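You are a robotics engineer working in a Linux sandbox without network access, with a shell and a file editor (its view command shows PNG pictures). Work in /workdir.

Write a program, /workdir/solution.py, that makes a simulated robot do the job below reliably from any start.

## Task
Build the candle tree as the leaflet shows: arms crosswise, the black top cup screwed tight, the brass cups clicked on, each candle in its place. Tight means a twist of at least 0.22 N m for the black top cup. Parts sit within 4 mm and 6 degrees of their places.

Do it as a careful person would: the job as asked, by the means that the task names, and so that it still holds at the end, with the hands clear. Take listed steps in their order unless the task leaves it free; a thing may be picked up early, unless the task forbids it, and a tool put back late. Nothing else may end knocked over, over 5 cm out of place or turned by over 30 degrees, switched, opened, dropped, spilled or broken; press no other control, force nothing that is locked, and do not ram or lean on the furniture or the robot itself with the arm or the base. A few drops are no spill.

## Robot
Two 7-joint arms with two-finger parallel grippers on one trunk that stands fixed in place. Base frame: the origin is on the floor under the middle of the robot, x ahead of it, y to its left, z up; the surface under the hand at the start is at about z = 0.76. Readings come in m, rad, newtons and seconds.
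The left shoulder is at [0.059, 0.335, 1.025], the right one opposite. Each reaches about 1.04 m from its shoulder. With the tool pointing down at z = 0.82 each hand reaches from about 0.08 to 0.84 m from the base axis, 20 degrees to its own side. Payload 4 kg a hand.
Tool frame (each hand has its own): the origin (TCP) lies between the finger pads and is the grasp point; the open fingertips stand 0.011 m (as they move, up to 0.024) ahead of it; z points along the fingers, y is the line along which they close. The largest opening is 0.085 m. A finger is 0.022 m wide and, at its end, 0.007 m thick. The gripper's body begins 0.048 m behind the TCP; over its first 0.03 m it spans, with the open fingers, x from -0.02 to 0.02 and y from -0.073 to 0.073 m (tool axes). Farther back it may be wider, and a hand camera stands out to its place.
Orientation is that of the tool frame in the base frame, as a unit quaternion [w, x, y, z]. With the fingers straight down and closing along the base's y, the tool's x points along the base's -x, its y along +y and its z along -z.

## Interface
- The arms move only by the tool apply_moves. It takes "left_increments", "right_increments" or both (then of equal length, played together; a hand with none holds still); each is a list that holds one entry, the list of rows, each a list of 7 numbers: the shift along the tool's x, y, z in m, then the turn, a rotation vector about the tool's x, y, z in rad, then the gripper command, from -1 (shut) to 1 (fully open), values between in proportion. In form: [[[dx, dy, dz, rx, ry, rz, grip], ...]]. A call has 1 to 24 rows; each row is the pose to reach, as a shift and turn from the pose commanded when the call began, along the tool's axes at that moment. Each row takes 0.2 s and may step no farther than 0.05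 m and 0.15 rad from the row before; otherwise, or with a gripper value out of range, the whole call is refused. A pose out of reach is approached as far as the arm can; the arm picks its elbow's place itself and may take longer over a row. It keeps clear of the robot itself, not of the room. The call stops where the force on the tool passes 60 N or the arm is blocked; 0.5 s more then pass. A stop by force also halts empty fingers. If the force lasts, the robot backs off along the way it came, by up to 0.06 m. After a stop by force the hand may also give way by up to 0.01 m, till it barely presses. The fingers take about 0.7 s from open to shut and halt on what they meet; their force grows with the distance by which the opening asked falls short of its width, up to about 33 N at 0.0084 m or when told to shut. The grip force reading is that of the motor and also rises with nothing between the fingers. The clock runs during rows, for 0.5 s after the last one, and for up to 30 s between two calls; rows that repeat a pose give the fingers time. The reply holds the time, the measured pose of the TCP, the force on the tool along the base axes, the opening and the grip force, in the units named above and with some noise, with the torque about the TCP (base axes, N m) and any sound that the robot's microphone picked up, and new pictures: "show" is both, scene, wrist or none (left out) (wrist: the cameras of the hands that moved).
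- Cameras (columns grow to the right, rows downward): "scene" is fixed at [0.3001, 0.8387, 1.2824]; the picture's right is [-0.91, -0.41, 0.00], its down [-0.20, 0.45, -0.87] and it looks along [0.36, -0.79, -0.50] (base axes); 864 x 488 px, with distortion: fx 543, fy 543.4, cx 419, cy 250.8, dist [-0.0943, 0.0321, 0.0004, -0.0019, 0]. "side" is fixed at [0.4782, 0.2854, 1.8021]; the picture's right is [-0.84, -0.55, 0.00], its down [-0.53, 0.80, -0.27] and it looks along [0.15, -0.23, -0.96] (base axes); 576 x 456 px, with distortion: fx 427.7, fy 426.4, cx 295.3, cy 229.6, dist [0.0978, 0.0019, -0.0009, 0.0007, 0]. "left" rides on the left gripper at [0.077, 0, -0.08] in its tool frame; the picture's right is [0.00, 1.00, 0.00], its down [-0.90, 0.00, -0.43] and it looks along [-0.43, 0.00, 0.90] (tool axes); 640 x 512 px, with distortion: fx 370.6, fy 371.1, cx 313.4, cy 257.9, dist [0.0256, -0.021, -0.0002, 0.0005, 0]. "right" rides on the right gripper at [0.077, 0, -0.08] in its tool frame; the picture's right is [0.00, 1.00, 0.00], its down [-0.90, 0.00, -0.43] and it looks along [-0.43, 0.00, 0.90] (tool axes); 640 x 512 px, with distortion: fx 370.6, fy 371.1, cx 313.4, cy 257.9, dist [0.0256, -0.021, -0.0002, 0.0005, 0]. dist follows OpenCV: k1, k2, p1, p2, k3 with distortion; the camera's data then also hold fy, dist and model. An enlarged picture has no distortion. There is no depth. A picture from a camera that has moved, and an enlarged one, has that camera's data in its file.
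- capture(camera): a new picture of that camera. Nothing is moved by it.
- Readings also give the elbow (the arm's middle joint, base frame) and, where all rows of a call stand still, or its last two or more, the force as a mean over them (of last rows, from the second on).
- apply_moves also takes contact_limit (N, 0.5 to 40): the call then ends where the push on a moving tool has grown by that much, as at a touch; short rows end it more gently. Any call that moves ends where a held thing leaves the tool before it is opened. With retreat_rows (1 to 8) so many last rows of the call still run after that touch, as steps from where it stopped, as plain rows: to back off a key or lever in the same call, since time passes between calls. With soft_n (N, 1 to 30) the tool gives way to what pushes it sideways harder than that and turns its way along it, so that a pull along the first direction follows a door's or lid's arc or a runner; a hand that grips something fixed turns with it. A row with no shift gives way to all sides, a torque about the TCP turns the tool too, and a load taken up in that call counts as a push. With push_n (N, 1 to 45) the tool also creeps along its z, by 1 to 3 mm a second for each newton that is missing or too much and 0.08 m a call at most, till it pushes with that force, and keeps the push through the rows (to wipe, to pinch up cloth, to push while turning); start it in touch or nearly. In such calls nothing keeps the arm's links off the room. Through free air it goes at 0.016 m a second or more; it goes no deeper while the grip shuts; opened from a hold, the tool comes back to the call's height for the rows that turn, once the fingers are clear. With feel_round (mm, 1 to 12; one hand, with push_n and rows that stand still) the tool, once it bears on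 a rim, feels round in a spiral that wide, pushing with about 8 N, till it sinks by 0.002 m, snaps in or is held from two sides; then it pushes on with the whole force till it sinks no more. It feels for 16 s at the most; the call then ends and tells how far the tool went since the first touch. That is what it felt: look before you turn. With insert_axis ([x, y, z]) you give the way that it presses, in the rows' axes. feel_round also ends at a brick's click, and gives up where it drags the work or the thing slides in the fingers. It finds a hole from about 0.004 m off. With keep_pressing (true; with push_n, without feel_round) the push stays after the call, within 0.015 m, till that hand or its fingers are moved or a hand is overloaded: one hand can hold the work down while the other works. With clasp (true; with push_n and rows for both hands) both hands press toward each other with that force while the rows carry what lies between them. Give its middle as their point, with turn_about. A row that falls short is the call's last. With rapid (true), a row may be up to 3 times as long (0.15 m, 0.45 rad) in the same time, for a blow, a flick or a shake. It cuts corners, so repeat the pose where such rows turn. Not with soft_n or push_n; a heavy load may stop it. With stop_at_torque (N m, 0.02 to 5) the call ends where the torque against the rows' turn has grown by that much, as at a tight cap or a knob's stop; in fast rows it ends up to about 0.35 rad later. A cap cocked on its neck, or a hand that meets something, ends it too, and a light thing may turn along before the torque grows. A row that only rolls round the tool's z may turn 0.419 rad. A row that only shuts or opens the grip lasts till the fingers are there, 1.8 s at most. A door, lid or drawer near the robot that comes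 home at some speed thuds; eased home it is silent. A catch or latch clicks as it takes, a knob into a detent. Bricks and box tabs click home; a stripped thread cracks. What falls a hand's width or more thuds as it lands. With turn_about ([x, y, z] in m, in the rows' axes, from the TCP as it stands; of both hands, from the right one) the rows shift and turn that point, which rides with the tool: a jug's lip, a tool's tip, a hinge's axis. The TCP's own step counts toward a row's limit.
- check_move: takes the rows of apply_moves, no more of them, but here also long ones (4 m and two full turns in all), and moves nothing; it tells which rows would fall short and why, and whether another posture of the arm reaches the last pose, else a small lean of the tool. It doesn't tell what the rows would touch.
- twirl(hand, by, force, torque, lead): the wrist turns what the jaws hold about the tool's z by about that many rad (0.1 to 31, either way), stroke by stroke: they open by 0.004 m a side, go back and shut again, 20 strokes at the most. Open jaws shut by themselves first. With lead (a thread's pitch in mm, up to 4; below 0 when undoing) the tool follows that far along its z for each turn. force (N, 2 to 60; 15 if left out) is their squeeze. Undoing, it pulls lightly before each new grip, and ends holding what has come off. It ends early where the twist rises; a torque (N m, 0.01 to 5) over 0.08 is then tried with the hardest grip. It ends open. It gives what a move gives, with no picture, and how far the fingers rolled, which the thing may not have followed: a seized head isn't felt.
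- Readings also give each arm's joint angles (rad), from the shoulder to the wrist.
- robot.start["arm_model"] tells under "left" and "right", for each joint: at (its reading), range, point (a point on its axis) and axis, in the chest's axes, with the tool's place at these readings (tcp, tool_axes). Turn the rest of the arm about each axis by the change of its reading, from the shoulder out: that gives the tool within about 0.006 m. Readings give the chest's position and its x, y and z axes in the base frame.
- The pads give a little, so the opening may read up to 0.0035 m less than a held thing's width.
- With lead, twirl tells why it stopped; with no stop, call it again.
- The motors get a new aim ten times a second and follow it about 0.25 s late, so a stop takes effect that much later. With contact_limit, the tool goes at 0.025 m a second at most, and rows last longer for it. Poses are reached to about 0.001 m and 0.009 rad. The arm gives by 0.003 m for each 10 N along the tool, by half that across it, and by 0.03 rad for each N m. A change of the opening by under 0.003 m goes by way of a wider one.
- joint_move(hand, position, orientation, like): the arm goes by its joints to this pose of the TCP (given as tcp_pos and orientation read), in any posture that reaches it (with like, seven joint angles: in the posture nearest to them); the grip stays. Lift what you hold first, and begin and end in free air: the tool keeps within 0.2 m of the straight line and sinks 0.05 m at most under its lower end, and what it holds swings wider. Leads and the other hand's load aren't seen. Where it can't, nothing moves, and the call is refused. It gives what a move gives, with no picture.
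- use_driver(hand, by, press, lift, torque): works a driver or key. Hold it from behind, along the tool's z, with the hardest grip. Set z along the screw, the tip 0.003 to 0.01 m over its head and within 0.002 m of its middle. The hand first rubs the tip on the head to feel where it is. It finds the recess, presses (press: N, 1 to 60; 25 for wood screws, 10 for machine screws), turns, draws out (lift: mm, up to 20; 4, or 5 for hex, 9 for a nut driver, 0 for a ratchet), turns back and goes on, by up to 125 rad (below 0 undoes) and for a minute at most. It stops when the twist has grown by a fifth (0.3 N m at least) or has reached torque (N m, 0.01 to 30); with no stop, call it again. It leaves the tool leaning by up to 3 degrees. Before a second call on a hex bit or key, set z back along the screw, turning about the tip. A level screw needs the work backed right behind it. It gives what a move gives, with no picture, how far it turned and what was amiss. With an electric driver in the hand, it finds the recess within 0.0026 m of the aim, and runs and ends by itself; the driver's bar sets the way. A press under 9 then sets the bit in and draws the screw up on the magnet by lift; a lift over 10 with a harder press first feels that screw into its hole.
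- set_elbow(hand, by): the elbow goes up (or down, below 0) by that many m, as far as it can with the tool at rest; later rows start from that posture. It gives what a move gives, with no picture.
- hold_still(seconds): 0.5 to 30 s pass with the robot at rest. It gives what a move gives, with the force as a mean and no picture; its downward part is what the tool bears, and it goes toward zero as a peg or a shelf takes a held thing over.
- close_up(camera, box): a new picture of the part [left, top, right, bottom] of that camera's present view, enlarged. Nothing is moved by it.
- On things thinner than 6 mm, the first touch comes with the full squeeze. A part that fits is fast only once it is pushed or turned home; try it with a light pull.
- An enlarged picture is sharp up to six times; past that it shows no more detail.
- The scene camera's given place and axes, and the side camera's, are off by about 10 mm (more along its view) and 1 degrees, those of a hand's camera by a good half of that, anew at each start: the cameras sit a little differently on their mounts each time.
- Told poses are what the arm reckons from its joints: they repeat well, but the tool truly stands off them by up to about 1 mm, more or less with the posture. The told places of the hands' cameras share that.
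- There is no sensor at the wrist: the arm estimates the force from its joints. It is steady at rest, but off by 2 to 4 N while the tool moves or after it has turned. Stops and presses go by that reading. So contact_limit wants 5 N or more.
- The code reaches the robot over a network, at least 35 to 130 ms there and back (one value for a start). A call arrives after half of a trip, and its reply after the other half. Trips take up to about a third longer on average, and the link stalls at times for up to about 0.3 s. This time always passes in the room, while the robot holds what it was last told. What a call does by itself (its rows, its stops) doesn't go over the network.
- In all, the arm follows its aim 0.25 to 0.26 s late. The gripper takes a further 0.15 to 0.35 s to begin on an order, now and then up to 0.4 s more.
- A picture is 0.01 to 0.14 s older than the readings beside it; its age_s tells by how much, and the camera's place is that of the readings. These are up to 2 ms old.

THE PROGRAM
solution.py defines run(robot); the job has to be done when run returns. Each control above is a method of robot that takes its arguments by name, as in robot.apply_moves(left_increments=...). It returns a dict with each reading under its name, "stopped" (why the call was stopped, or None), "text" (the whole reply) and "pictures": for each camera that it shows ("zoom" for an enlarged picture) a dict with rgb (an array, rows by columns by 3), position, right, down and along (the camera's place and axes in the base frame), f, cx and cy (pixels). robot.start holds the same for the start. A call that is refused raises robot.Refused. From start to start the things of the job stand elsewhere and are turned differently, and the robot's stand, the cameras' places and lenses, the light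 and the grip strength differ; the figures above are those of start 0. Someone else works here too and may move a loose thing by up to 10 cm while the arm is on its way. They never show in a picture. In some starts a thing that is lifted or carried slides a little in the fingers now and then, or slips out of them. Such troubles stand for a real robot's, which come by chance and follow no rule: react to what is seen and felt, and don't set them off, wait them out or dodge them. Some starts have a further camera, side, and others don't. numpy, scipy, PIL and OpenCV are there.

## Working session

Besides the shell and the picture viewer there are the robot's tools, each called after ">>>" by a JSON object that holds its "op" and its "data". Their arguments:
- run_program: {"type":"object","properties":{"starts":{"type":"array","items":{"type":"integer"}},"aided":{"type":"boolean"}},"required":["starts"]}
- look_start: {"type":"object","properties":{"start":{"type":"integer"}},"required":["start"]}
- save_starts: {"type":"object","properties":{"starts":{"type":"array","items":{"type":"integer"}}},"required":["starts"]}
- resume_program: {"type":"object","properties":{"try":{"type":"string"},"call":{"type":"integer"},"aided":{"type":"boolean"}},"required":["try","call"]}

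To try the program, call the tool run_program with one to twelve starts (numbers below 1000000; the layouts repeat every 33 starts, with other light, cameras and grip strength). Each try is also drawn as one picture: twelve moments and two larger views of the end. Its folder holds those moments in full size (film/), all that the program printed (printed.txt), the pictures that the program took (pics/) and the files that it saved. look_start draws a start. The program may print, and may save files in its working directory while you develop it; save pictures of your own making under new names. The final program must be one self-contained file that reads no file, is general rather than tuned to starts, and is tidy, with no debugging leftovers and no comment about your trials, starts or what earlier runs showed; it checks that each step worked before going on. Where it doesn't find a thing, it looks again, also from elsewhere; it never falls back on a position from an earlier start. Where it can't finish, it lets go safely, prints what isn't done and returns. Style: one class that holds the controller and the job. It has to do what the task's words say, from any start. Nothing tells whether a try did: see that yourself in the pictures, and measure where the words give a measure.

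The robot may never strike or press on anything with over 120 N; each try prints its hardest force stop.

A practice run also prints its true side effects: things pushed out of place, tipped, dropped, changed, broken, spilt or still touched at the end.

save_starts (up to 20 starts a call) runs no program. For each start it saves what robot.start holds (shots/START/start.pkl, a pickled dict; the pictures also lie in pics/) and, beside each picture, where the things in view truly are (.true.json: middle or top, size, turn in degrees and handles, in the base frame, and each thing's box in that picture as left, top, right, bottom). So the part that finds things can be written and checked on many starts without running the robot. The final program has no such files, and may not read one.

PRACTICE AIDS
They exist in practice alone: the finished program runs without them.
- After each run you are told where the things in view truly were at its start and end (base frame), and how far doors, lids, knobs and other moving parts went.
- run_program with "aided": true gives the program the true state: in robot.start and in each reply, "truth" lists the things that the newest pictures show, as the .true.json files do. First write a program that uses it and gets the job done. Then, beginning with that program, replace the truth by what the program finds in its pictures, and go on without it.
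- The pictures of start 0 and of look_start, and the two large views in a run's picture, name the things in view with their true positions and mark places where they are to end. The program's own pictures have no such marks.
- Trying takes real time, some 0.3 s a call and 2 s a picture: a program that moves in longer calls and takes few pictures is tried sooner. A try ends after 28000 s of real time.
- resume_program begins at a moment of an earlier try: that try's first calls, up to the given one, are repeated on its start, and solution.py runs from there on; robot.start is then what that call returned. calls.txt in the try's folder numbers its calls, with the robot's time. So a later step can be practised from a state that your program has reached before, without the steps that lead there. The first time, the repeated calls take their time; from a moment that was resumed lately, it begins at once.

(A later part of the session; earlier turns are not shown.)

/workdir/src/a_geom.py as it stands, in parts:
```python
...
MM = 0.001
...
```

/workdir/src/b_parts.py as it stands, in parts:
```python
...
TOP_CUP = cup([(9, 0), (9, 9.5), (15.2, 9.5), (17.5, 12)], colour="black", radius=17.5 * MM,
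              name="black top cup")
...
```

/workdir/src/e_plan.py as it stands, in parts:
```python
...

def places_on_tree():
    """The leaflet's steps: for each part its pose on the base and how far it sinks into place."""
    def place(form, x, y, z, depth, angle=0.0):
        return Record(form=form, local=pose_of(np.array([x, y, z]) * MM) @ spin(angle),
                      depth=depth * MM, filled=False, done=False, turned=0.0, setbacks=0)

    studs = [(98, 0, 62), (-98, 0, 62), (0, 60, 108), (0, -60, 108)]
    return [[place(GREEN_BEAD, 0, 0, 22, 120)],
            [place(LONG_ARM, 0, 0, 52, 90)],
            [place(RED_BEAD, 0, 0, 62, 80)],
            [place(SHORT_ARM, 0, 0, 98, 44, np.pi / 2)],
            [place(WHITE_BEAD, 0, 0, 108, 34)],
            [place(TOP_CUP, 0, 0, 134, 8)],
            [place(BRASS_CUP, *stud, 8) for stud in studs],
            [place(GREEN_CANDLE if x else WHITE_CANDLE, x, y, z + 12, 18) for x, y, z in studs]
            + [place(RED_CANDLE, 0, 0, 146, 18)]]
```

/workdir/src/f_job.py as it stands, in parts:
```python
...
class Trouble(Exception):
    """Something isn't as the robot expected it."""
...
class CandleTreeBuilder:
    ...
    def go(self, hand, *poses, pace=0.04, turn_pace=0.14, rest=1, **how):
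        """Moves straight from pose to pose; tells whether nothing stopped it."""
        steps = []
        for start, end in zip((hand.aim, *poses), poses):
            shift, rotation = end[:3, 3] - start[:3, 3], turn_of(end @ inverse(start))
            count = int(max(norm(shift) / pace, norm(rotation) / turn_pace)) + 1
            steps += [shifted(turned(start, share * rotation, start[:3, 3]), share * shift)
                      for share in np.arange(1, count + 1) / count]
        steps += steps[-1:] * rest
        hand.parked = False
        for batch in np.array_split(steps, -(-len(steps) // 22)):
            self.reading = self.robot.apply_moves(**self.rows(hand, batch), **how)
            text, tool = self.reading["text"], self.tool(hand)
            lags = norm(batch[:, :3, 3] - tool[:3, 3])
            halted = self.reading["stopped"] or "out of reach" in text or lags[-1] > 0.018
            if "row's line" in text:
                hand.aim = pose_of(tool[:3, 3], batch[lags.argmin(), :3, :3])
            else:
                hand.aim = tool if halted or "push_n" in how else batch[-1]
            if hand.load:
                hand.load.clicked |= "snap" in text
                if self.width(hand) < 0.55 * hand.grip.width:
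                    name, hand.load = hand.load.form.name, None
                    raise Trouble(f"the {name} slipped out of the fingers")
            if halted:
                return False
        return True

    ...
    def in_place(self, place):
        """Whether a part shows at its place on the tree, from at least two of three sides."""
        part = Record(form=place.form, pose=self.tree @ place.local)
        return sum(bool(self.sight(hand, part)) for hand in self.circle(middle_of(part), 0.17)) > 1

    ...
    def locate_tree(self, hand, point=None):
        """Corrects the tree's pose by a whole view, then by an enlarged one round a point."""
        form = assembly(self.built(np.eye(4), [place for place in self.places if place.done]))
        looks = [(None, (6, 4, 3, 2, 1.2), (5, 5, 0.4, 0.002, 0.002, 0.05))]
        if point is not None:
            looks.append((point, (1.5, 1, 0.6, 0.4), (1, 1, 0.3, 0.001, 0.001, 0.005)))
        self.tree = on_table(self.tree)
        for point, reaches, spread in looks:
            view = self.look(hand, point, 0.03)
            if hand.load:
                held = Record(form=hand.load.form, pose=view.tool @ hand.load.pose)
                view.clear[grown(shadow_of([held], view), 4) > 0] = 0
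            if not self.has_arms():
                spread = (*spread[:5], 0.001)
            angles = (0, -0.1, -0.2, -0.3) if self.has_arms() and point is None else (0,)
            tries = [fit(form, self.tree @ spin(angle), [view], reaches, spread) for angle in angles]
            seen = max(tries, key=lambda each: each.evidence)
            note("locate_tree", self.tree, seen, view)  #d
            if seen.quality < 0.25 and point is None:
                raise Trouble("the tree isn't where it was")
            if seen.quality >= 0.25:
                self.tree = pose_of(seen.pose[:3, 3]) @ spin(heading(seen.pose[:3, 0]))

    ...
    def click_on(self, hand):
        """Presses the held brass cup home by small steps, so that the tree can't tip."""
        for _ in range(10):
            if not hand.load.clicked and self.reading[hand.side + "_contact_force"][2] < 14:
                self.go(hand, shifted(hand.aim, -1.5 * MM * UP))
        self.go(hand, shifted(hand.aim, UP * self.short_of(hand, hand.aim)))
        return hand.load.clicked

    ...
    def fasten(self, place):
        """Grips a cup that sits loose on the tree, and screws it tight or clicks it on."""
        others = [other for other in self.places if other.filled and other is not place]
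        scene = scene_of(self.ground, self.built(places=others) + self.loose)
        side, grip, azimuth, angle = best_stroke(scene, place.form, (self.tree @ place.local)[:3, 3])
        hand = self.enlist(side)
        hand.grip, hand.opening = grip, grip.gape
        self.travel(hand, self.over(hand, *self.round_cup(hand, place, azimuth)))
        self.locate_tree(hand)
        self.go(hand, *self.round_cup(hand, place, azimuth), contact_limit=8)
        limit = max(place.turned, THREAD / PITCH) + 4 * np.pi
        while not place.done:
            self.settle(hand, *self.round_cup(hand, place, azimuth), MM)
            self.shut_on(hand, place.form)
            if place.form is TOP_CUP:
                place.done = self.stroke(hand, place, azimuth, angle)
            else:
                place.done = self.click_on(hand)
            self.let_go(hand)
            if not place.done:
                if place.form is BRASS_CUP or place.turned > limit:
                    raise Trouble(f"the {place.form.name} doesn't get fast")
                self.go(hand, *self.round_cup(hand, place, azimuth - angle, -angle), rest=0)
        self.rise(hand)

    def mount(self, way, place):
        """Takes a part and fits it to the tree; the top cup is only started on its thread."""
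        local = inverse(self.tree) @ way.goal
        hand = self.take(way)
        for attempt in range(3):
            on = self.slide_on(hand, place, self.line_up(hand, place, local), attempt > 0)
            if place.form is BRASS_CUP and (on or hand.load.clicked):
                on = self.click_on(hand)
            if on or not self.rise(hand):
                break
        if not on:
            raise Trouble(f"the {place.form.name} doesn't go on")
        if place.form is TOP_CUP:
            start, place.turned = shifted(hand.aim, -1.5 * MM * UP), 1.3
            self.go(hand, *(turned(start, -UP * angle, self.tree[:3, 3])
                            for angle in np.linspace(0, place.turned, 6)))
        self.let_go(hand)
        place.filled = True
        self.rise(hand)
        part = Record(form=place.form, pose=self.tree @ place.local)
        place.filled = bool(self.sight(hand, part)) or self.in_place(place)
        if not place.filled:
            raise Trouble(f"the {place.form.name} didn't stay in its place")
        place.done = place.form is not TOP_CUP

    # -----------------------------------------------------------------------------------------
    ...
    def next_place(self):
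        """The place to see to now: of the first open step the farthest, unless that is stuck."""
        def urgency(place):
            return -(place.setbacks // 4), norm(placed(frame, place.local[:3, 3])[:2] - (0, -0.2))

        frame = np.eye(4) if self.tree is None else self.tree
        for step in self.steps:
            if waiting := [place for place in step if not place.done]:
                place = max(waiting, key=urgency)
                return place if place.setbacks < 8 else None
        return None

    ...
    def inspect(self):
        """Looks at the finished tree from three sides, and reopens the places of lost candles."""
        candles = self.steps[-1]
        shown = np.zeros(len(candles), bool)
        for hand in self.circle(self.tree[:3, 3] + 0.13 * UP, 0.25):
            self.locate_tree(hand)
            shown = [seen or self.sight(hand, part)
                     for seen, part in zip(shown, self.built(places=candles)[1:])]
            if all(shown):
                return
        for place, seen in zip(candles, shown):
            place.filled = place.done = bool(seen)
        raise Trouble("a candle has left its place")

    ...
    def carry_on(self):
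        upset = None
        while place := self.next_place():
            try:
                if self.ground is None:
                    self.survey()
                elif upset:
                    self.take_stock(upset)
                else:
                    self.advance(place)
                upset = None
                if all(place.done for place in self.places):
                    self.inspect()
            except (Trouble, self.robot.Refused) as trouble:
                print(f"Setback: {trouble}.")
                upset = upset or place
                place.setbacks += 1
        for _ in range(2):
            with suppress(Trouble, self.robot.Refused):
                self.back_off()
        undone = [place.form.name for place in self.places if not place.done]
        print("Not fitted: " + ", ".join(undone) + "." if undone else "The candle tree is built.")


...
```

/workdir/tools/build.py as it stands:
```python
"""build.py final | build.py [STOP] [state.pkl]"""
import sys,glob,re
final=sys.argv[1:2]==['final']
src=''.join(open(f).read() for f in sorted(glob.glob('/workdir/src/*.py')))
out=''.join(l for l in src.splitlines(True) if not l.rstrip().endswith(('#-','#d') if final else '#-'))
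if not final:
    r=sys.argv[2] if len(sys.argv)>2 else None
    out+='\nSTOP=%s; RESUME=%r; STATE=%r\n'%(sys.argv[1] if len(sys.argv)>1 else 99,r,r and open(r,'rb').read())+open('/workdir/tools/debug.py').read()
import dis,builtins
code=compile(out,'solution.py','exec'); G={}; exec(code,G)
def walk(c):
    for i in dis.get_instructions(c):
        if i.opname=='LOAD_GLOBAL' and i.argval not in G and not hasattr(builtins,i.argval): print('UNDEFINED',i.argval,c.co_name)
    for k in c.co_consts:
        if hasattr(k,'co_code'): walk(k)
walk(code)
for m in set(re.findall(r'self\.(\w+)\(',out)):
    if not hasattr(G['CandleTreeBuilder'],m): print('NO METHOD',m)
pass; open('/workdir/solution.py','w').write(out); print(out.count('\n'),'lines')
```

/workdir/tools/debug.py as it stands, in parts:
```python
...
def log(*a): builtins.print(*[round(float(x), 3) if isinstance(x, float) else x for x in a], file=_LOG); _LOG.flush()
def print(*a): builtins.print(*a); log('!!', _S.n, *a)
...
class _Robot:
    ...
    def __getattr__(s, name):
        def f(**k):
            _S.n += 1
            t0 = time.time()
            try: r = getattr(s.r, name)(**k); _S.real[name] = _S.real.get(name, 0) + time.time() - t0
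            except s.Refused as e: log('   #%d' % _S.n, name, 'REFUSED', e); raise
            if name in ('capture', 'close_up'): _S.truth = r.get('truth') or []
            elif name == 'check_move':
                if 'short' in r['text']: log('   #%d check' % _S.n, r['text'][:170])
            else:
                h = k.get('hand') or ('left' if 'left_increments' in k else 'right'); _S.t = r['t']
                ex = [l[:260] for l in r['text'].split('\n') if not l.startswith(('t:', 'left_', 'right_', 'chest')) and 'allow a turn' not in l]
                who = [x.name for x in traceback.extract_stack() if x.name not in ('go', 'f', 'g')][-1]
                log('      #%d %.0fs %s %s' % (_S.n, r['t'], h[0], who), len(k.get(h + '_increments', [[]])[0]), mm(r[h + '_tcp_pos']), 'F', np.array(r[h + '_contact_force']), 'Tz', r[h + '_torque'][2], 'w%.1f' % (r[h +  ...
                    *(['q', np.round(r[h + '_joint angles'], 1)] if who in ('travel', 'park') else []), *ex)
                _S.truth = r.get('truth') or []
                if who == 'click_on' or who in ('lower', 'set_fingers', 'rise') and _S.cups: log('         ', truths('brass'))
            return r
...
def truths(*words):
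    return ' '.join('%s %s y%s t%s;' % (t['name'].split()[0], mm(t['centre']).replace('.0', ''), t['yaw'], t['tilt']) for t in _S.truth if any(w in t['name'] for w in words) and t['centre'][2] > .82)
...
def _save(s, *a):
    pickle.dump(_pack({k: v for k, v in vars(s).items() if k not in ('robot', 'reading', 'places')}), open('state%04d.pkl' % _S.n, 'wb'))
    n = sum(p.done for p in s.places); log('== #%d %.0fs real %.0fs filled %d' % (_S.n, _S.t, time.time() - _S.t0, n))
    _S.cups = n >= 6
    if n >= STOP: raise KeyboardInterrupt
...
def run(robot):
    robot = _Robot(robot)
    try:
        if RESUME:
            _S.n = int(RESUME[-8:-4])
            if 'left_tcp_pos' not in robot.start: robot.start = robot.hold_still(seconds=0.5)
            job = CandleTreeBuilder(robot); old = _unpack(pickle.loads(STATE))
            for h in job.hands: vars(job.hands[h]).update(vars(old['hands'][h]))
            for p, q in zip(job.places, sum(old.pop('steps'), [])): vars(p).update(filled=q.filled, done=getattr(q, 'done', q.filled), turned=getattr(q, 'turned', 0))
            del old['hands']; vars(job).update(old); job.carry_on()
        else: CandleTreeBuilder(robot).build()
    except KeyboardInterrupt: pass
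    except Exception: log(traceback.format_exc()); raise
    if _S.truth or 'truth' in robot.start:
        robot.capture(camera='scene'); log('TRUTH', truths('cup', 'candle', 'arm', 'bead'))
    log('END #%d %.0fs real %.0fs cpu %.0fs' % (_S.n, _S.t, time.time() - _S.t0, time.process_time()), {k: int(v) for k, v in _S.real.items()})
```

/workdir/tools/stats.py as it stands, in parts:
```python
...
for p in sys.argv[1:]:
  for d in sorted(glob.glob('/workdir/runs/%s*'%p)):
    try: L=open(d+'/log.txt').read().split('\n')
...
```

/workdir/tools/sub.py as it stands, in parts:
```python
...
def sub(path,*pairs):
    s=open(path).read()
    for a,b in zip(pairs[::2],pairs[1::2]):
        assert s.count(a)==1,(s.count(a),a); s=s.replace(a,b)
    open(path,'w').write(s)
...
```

>>> {"op": "resume_program", "data": {"try": "023_start3", "call": 394, "aided": true}}

```text
start 3: the program ran to its end; ended at 801 s after 119 calls; force stops 0; side effects: none; picture: runs/024_start3/film.png
truly, at the start (base frame, m): candle tree base middle [0.721, 0.211, 0.831], turned 98.0 degrees; wide green bead middle [0.666, 0.359, 0.784], turned 1.0 degrees; round red bead middle [0.613, 0.587, 0.778], turned -44.0 degrees; slim white bead middle [0.756, 0.371, 0.782], turned -73.0 degrees; long wooden arm middle [0.541, 0.352, 0.769], turned 92.0 degrees; short wooden arm middle [0.713, 0.446, 0.786], turned 2.0 degrees; green taper candle middle [0.661, -0.229, 0.77], turned 163.0 degrees; green taper candle middle [0.6, -0.237, 0.77], turned -4.0 degrees; white taper candle middle [0.616, -0.117, 0.807], turned -158.0 degrees; white taper candle middle [0.625, 0.06, 0.77], turned -179.0 degrees; red taper candle middle [0.738, -0.156, 0.807], turned -169.0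 degrees; black top cup middle [0.738, -0.093, 0.784], turned 89.0 degrees; brass candle cup middle [0.577, 0.008, 0.784], turned -118.0 degrees; brass candle cup middle [0.688, -0.257, 0.775], turned 171.0 degrees; brass candle cup middle [0.557, 0.138, 0.775], turned 98.0 degrees; brass candle cup middle [0.544, -0.088, 0.775], turned 130.0 degrees
truly, at the end (base frame, m): candle tree base middle [0.723, 0.212, 0.831], turned 95.0 degrees; wide green bead middle [0.722, 0.212, 0.797], turned -19.0 degrees; round red bead middle [0.723, 0.213, 0.84], turned -83.0 degrees; slim white bead middle [0.724, 0.212, 0.881], turned -42.0 degrees; long wooden arm middle [0.723, 0.212, 0.821], turned -85.0 degrees; short wooden arm middle [0.723, 0.212, 0.867], turned 4.0 degrees; green taper candle middle [0.661, -0.229, 0.77], turned 163.0 degrees; green taper candle middle [0.6, -0.237, 0.77], turned -4.0 degrees; white taper candle middle [0.783, 0.216, 0.918], turned -128.0 degrees; white taper candle middle [0.625, 0.06, 0.77], turned -179.0 degrees; red taper candle middle [0.738, -0.156, 0.807], turned -169.0 degrees; black top cup middle [0.723, 0.212, 0.909], turned 106.0 degrees; brass candle cup middle [0.715, 0.31, 0.838], turned -74.0 degrees; brass candle cup middle [0.663, 0.208, 0.883], turned -154.0 degrees; brass candle cup middle [0.732, 0.115, 0.837], turned 103.0 degrees; brass candle cup middle [0.783, 0.217, 0.883], turned 167.0 degrees
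```

```bash
cd /workdir; d=$(ls -d runs/* | tail -1); grep -v 'travel\|settle\|cover\|locate_tree' $d/log.txt | cut -c1-170 | sed 's/^ *//' | head -150; tail -2 $d/log.txt
```

```text
== #394 0s real 1072s filled 6
take brass cup [543.0 -88.3 775.0] lean 0 left cost 0.7 tilt 0.30 [-3.7 0.0 40.3] twist -0.1>-0.0 to [782.6 216.9 866.9]
#397 fit sight brass cup q0.75 moved [0.8 0.0 -0.1] [ 0.1 -0.   0.1] err [-0.2 -0.2 -0.1] tilt 0/0
#398 653s l take 3 [541.5 -86.0 800.8] F [-0.4 -0.5  0.8] Tz 0.0 w50.2
#399 fit sight brass cup q0.87 moved [-0.1 0.1 -0.1] [0.  0.  0.2] err [-0.3 -0.2 -0.1] tilt 0/0
#401 656s l set_fingers 3 [541.8 -86.1 799.9] F [-0.2 -0.6  0.6] Tz 0.06 w27.1

#403 fit look_in_hand brass cup q0.80 moved [-0.8 0.0 -0.5] [-0.2 -0.4 -0.1] err [-0.3 0.1 0.4] tilt 0/0
#407 fit look_in_hand brass cup q0.89 moved [0.1 0.0 -0.0] [-0.   0.1 -0. ] err [0.4 0.1 -0.5] tilt 0/0
#410 669s l lower 7 [779.7 217.0 912.7] F [-1.3 -1.5  5.5] Tz 0.12 w26.7
brass [783 217 888] y167.0 t1;
slide_on brass cup True [0.6 -0.2 5.1]
#411 670s l click_on 2 [779.6 217.0 912.1] F [-2.2 -0.1  7.1] Tz 0.14 w26.7
brass [783 217 887] y167.0 t1;
#412 670s l click_on 2 [779.5 217.1 911.7] F [-2.6 -1.4  8. ] Tz 0.3 w26.7
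brass [783 217 887] y167.0 t1;
#413 672s l click_on 2 [779.7 217.0 911.1] F [-3.3 -1.4  9.3] Tz 0.26 w26.7
brass [783 217 886] y167.0 t1;
#414 672s l click_on 2 [779.5 217.0 908.1] F [-0.4 -0.6  7.8] Tz 0.29 w26.7 heard: snap
brass [783 217 883] y167.0 t1;
#415 674s l click_on 2 [779.6 217.0 908.0] F [ 2.4 -1.5  1.3] Tz 0.22 w26.7
brass [783 217 883] y167.0 t1;
click_on True
#416 675s l set_fingers 3 [778.6 217.5 907.9] F [-0.6  0.  -0.1] Tz 0.14 w50.5
brass [783 217 883] y167.0 t1;
#417 676s l rise 3 [778.9 217.4 945.3] F [ 0.  -0.5  0.2] Tz 0.0 w50.2
brass [783 217 883] y167.0 t1;
#418 fit sight brass cup q0.83 moved [0.8 -0.3 0.6] [-0.4  0.8  0. ] err [-0.1 -0.6 0.2] tilt 1/1
== #418 676s real 1143s filled 7
take brass cup [575.3 8.2 780.8] lean 0 left cost 0.2 tilt 0.55 [-6.6 0.0 40.3] twist -0.6>-0.4 to [715.4 310.3 821.7]
#421 fit sight brass cup q0.85 moved [1.2 -0.6 3.0] [-0.1  0.  -0. ] err [-0.5 -0.4 -0.2] tilt 0/0
#422 684s l take 3 [573.1 14.4 809.9] F [-0.9 -0.3 -0.3] Tz 0.15 w50.2
#423 fit sight brass cup q0.89 moved [0.2 0.1 0.1] [-0.2 -0.   0. ] err [-0.4 -0.3 0.1] tilt 0/0
#425 687s l set_fingers 3 [574.2 14.6 809.1] F [-1.1 -0.3 -0.5] Tz 0.18 w28.1
brass [783 217 883] y167.0 t1;
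#427 fit look_in_hand brass cup q0.82 moved [0.8 -0.0 0.3] [ 0.1 -0.1  0. ] err [-0.4 -0.6 -0.5] tilt 0/0
#431 fit look_in_hand brass cup q0.84 moved [0.0 0.0 -0.0] [-0.  0. -0.] err [-0.6 -0.2 0.0] tilt 0/0
#437 702s l lower 7 [708.6 312.9 866.7] F [ 0.1 -0.3  5.3] Tz -0.02 w28.1
brass [715 310 841] y-75.0 t1; brass [783 217 883] y167.0 t1;
slide_on brass cup True [0.5 0.2 4.2]
#438 703s l click_on 2 [708.6 312.9 866.3] F [-0.2 -0.3  6.4] Tz 0.03 w28.1
brass [715 310 841] y-75.0 t1; brass [783 217 883] y167.0 t1;
#439 704s l click_on 2 [708.8 312.5 865.6] F [-0.5 -0.5  8.1] Tz 0.05 w28.1
brass [716 310 841] y-75.0 t2; brass [783 217 883] y167.0 t1;
#440 705s l click_on 2 [709.0 312.6 863.0] F [ 2.6 -0.7  5.7] Tz 0.09 w28.1 heard: snap
brass [716 310 838] y-75.0 t2; brass [783 217 883] y167.0 t1;
#441 706s l click_on 2 [709.0 312.6 863.0] F [ 5.4 -0.9 -1.3] Tz 0.04 w28.1
brass [716 310 838] y-75.0 t3; brass [783 217 883] y167.0 t1;
click_on True
#442 708s l set_fingers 3 [707.7 313.3 862.8] F [ 1.2  0.1 -1.4] Tz -0.11 w50.2
brass [716 310 838] y-75.0 t2; brass [783 217 883] y167.0 t1;
#443 709s l rise 3 [708.7 313.3 900.2] F [-0.1 -0.5 -1.6] Tz -0.14 w50.2
brass [716 310 838] y-75.0 t2; brass [783 217 883] y167.0 t1;
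#444 fit sight brass cup q0.78 moved [0.7 -0.1 0.6] [0.2 2.3 0. ] err [-0.4 -0.6 -0.1] tilt 2/2
== #444 709s real 1216s filled 8
take brass cup [554.9 137.7 775.0] lean 0 left cost 0.2 tilt 0.55 [-6.6 0.0 40.3] twist 0.6>0.7 to [731.0 114.2 822.4]
#447 fit sight brass cup q0.81 moved [1.2 0.0 -0.0] [0.  0.  0.1] err [-0.9 -0.3 -0.0] tilt 0/0
#448 716s l take 3 [550.1 136.3 802.0] F [-0.2  0.5 -0.7] Tz 0.03 w50.2
#449 fit sight brass cup q0.89 moved [0.1 -0.2 -0.1] [ 0.  -0.  -0.1] err [-0.9 -0.4 -0.1] tilt 0/0
#451 718s l set_fingers 3 [550.2 136.3 800.4] F [-0.6 -0.3 -0.7] Tz 0.09 w27.7
brass [716 310 838] y-75.0 t2; brass [783 217 883] y167.0 t1;
#453 fit look_in_hand brass cup q0.89 moved [-0.4 -0.0 0.1] [0.1 0.3 0.1] err [0.3 -0.5 -0.5] tilt 0/0
#457 fit look_in_hand brass cup q0.87 moved [0.0 -0.0 -0.0] [0. 0. 0.] err [-0.6 0.4 -0.1] tilt 0/0
#459 729s l lower 7 [725.2 112.6 867.4] F [ 0.4 -1.8  0.8] Tz 0.1 w27.7 stopped in row 7 (left hand): the force on the tool changed by as much as was asked; the com
brass [716 310 838] y-75.0 t2; brass [731 115 842] y103.0 t1; brass [783 217 883] y167.0 t1;
slide_on brass cup True [0.6 -0.1 4.6]
#460 730s l click_on 2 [725.2 112.6 867.4] F [-0.2 -1.5  3.2] Tz 0.12 w27.7
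brass [716 310 838] y-75.0 t2; brass [731 115 842] y103.0 t1; brass [783 217 883] y167.0 t1;
#461 731s l click_on 2 [725.2 112.6 867.4] F [-0.8 -1.2  4.5] Tz 0.15 w27.7
brass [716 310 838] y-75.0 t2; brass [731 115 842] y103.0 t1; brass [783 217 883] y167.0 t1;
#462 732s l click_on 2 [725.2 112.6 867.2] F [-2.  -0.9  6.8] Tz 0.1 w27.7
brass [716 310 838] y-75.0 t2; brass [731 115 842] y103.0 t1; brass [783 217 883] y167.0 t1;
#463 733s l click_on 2 [725.2 112.6 866.4] F [-2.2 -0.1  8.5] Tz 0.08 w27.7
brass [716 310 838] y-74.0 t2; brass [731 115 841] y103.0 t1; brass [783 217 883] y167.0 t1;
#464 734s l click_on 2 [725.4 112.6 866.0] F [-2.7  0.5  9.8] Tz 0.14 w27.7
brass [716 310 838] y-74.0 t2; brass [731 115 841] y103.0 t2; brass [783 217 883] y167.0 t1;
#465 735s l click_on 2 [725.7 112.8 865.6] F [-2.3  0.  10. ] Tz 0.14 w27.7
brass [716 310 838] y-74.0 t2; brass [732 115 840] y103.0 t3; brass [783 217 883] y167.0 t1;
#466 736s l click_on 2 [725.6 112.5 862.7] F [ 0.5 -1.1  7.3] Tz 0.26 w27.7 heard: snap
brass [715 310 838] y-74.0 t2; brass [731 115 837] y103.0 t3; brass [783 217 883] y167.0 t1;
#467 737s l click_on 2 [725.7 112.5 862.6] F [ 3.8 -2.1  1.7] Tz 0.35 w27.7
brass [715 310 838] y-74.0 t2; brass [731 115 837] y103.0 t3; brass [783 217 883] y167.0 t1;
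click_on True
#468 739s l set_fingers 3 [724.5 112.4 862.5] F [ 0.5 -0.4  0.4] Tz -0.12 w50.2
brass [716 310 838] y-74.0 t2; brass [731 115 837] y103.0 t2; brass [783 217 883] y167.0 t1;
#469 740s l rise 3 [725.3 112.2 900.6] F [ 0.5 -0.7 -0.2] Tz -0.11 w50.2
brass [716 310 838] y-74.0 t2; brass [731 115 837] y103.0 t2; brass [783 217 883] y167.0 t1;
#470 fit sight brass cup q0.75 moved [0.9 -0.2 0.3] [-0.4  2.4  0. ] err [0.3 -0.5 0.5] tilt 2/2
== #470 740s real 1285s filled 9
take brass cup [685.8 -256.2 775.0] lean 0 left cost 0.3 tilt 0.78 [-8.8 0.0 39.0] twist 0.5>0.6 to [663.3 207.9 868.2]
#473 fit sight brass cup q0.77 moved [2.2 -1.1 0.1] [-0.1 -0.   0. ] err [0.0 -0.3 0.1] tilt 0/0
#474 748s l take 3 [679.6 -254.5 799.5] F [-0.2  0.8  1. ] Tz 0.0 w50.2
#475 fit sight brass cup q0.80 moved [0.1 0.2 0.1] [-0.1 -0.   0. ] err [0.1 -0.1 0.1] tilt 0/0
#477 750s l set_fingers 3 [679.4 -254.6 798.5] F [0.7 0.8 1.5] Tz -0.03 w27.7
brass [716 310 838] y-74.0 t2; brass [731 115 837] y103.0 t2; brass [783 217 883] y167.0 t1;
#479 fit look_in_hand brass cup q0.69 moved [0.5 0.0 -0.2] [0.1 0.1 0.1] err [-0.1 0.1 -0.2] tilt 0/0
#483 fit look_in_hand brass cup q0.72 moved [-0.0 0.0 -0.0] [ 0. -0.  0.] err [-0.1 0.3 -0.5] tilt 0/0
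#485 763s l lower 7 [654.6 204.6 911.2] F [ 1.3 -1.9 -0.1] Tz 0.38 w27.1 stopped in row 7 (left hand): the force on the tool changed by as much as was asked; the co
brass [715 310 838] y-74.0 t2; brass [663 208 888] y-154.0 t1; brass [732 115 837] y103.0 t2; brass [783 217 883] y167.0 t1;
slide_on brass cup True [0.2 0.3 4.3]
#486 764s l click_on 2 [654.5 204.6 911.2] F [ 0.9 -1.4  2.8] Tz 0.31 w27.1
brass [715 310 838] y-74.0 t2; brass [663 208 888] y-154.0 t1; brass [732 115 837] y103.0 t2; brass [783 217 883] y167.0 t1;
#487 765s l click_on 2 [654.5 204.6 911.2] F [ 0.6 -1.2  5.6] Tz 0.34 w27.1
brass [715 310 838] y-74.0 t2; brass [663 208 888] y-154.0 t1; brass [732 115 837] y103.0 t2; brass [783 217 883] y167.0 t1;
#488 766s l click_on 2 [654.5 204.7 910.7] F [-0.1 -0.9  7.9] Tz 0.36 w27.1
brass [715 310 838] y-74.0 t2; brass [663 208 887] y-154.0 t1; brass [732 115 837] y103.0 t2; brass [783 217 883] y167.0 t1;
#489 767s l click_on 2 [654.5 204.7 909.7] F [-1.  -0.3  9.3] Tz 0.33 w27.1
brass [715 310 838] y-74.0 t2; brass [663 208 886] y-154.0 t1; brass [732 115 837] y103.0 t2; brass [783 217 883] y167.0 t1;
#490 768s l click_on 2 [654.5 204.6 906.4] F [0.7 0.  7.4] Tz 0.32 w27.1 heard: snap
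brass [715 310 838] y-74.0 t2; brass [663 208 883] y-154.0 t1; brass [732 115 837] y103.0 t2; brass [783 217 883] y167.0 t1;
#491 769s l click_on 2 [654.6 204.6 906.4] F [ 2.7 -0.6  1.8] Tz 0.32 w27.1
brass [715 310 838] y-74.0 t2; brass [663 208 883] y-154.0 t1; brass [732 115 837] y103.0 t2; brass [783 217 883] y167.0 t1;
click_on True
#492 770s l set_fingers 3 [654.6 204.6 906.4] F [ 2.2 -1.1  0.8] Tz 0.3 w49.5
brass [715 310 838] y-74.0 t2; brass [663 208 883] y-154.0 t1; brass [732 115 837] y103.0 t2; brass [783 217 883] y167.0 t1;
#493 772s l rise 3 [654.3 204.8 945.5] F [ 1.1 -1.1 -0.3] Tz 0.09 w49.5
brass [715 310 838] y-74.0 t2; brass [663 208 883] y-154.0 t1; brass [732 115 837] y103.0 t2; brass [783 217 883] y167.0 t1;
#494 fit sight brass cup q0.63 moved [0.2 0.1 0.0] [ 0.1  1.4 -0. ] err [0.0 -0.6 0.5] tilt 1/1
== #494 772s real 1363s filled 10
take white candle [615.0 -117.1 807.2] lean 0 left cost 0.2 tilt 0.30 [-3.8 0.0 57.9] twist -0.0>-0.0 to [782.4 216.8 880.4]
#497 fit sight white candle q0.97 moved [0.5 -0.1 -0.1] [-0.  0. -0.] err [-0.5 -0.1 0.1] tilt 0/0
#498 781s l take 4 [612.6 -114.5 828.4] F [ 0.7  0.5 -0.6] Tz -0.12 w33.7
#499 fit sight white candle q0.81 moved [0.0 0.0 -0.1] [0.1 0.1 0. ] err [-0.4 -0.1 0.1] tilt 0/0
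#501 784s l set_fingers 3 [612.7 -114.6 827.5] F [ 1.1  0.4 -0.1] Tz -0.19 w20.1
brass [715 310 838] y-74.0 t2; brass [663 208 883] y-154.0 t1; brass [732 115 837] y103.0 t2; brass [783 217 883] y167.0 t1;
#503 fit look_in_hand white candle q0.92 moved [-0.1 0.0 0.6] [-0.  -0.3 -0. ] err [0.0 -0.6 -0.0] tilt 0/0
#507 fit look_in_hand white candle q0.79 moved [0.3 0.0 -0.4] [ 0.1 -0.2  0. ] err [0.3 -0.1 1.0] tilt 0/0
#509 797s l lower 12 [778.2 216.5 938.8] F [-0.8 -1.3  2.1] Tz 0.29 w20.1
brass [715 310 838] y-74.0 t2; brass [663 208 883] y-154.0 t1; brass [732 115 837] y103.0 t2; brass [783 217 883] y167.0 t0;
slide_on white candle True [0.2 -0.6 0.9]
#510 799s l set_fingers 3 [778.3 216.6 937.7] F [-1.2 -1.4  1.1] Tz 0.07 w33.3
brass [715 310 838] y-74.0 t2; brass [663 208 883] y-154.0 t1; brass [732 115 837] y103.0 t2; brass [783 217 883] y167.0 t0;
#511 801s l rise 5 [777.6 216.1 1005.0] F [-1.2 -1.4 -0.1] Tz -0.03 w33.3
brass [715 310 838] y-74.0 t2; brass [663 208 883] y-154.0 t1; brass [732 115 837] y103.0 t2; brass [783 217 883] y167.0 t0;
#512 fit sight white candle q0.68 moved [-1.1 -0.8 0.3] [0.4 2.4 0. ] err [-1.8 -0.6 0.4] tilt 2/0
== #512 801s real 1411s filled 11
TRUTH candle [723 212 831] y95.0 t0; round [723 213 840] y-83.0 t0; slim [724 212 881] y-42.0 t0; long [723 212 821] y-85.0 t0; short [723 212 867] y4.0 t0; white [783 21
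END #513 801s real 1413s cpu 12s {'check_move': 3, 'apply_moves': 275, 'close_up': 41, 'capture': 10}
TRUTH candle [723 212 831] y95.0 t0; round [723 213 840] y-83.0 t0; slim [724 212 881] y-42.0 t0; long [723 212 821] y-85.0 t0; short [723 212 867] y4.0 t0; white [783 216 918] y-128.0 t0; black [723 212 909] y106.0 t0; brass [715 310 838] y-74.0 t2; brass [663 208 883] y-154.0 t1; brass [732 115 837] y103.0 t2; brass [783 217 883] y167.0 t0;
END #513 801s real 1413s cpu 12s {'check_move': 3, 'apply_moves': 275, 'close_up': 41, 'capture': 10}
```

```bash
cd /workdir && cat > /tmp/e3.py <<'E'
import sys; sys.path.insert(0,'tools')
from sub import *
sub('src/e_plan.py','''depth=depth * MM, filled=False, done=False, turned=0.0, setbacks=0)''','''depth=depth * MM, filled=False, fast=form.sort != "cup", turned=0.0,
                      setbacks=0)''','''def places_on_tree():''','''def done(place):
    return place.filled and place.fast


def places_on_tree():''')
J='src/f_job.py'
sub(J,'for place in self.places if place.done]','for place in self.places if done(place)]',
'while not place.done:','while not place.fast:','place.done = self.stroke','place.fast = self.stroke','place.done = self.click_on','place.fast = self.click_on',
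'''            if not place.done:
                if place.form is BRASS''','''            if not place.fast:
                if place.form is BRASS''','on = self.click_on(hand)','on = place.fast = self.click_on(hand)',
'''        if not place.filled:
            raise Trouble(f"the {place.form.name} didn't stay in its place")
        place.done = place.form is not TOP_CUP
''','''        if not place.filled:
            place.fast = place.form.sort != "cup"
            raise Trouble(f"the {place.form.name} didn't stay in its place")
''','for place in step if not place.done]','for place in step if not done(place)]','place.filled = place.done = bool(seen)','place.filled = bool(seen)',
'''        if not place.done:
            place.filled = self.in_place(place)
            place.done = place.filled and place.form.sort != "cup"
''','''        if not done(place):
            place.filled = self.in_place(place)
''','all(place.done for place in self.places)','all(map(done, self.places))','if not place.done]','if not done(place)]')
sub('tools/debug.py',"done=getattr(q, 'done', q.filled)","fast=getattr(q, 'fast', q.filled or p.fast)","sum(p.done for p in s.places)","sum(done(p) for p in s.places)",
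"if who == 'click_on' or who in ('lower', 'set_fingers', 'rise') and _S.cups: log('         ', truths('brass'))","")
E
python /tmp/e3.py && python tools/build.py && cat > tools/dig.py <<'E'
"""dig.py run-prefixes: one digest a run"""
import sys,glob,re,numpy as np
for p in sys.argv[1:]:
  for d in sorted(glob.glob('/workdir/runs/%s*'%p),key=lambda d:int(d.split('start')[1])):
    try: L=open(d+'/log.txt').read().split('\n')
    except OSError: continue
    n=int(d.split('start')[1]); T=[l for l in L if l.startswith('TRUTH')]
    print('##',d.split('/')[-1],'L%d'%(n%33),*[l.split(' {')[0] for l in L if l.startswith('END')],'takes',sum(l.startswith(' take') for l in L),'feels',sum('feel_in' in l for l in L),'tilts',*[''.join(re.findall(r' t(\d+);',l)) for l in T],
      'screw',*['%s/%s'%tuple(l.split()[1:3]) for l in L if l.startswith('   screw')][-3:])
    for i,l in enumerate(L):
        m=re.search(r'F \[(.*?)\]',l)
        if l.startswith(('!!','Traceback')) or re.match(r' (slide|click)_on.*False',l) or 'REFUSED' in l or 'out of reach' in l or re.search(r'heard: (?!snap)',l) or m and np.abs(np.array(m[1].split(),float)).max()>14: print('   ',i+1,re.sub(r' +',' ',re.sub(r' q \[.*?\]','',l.strip()))[:170])
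E
```

```text
1783 lines
```

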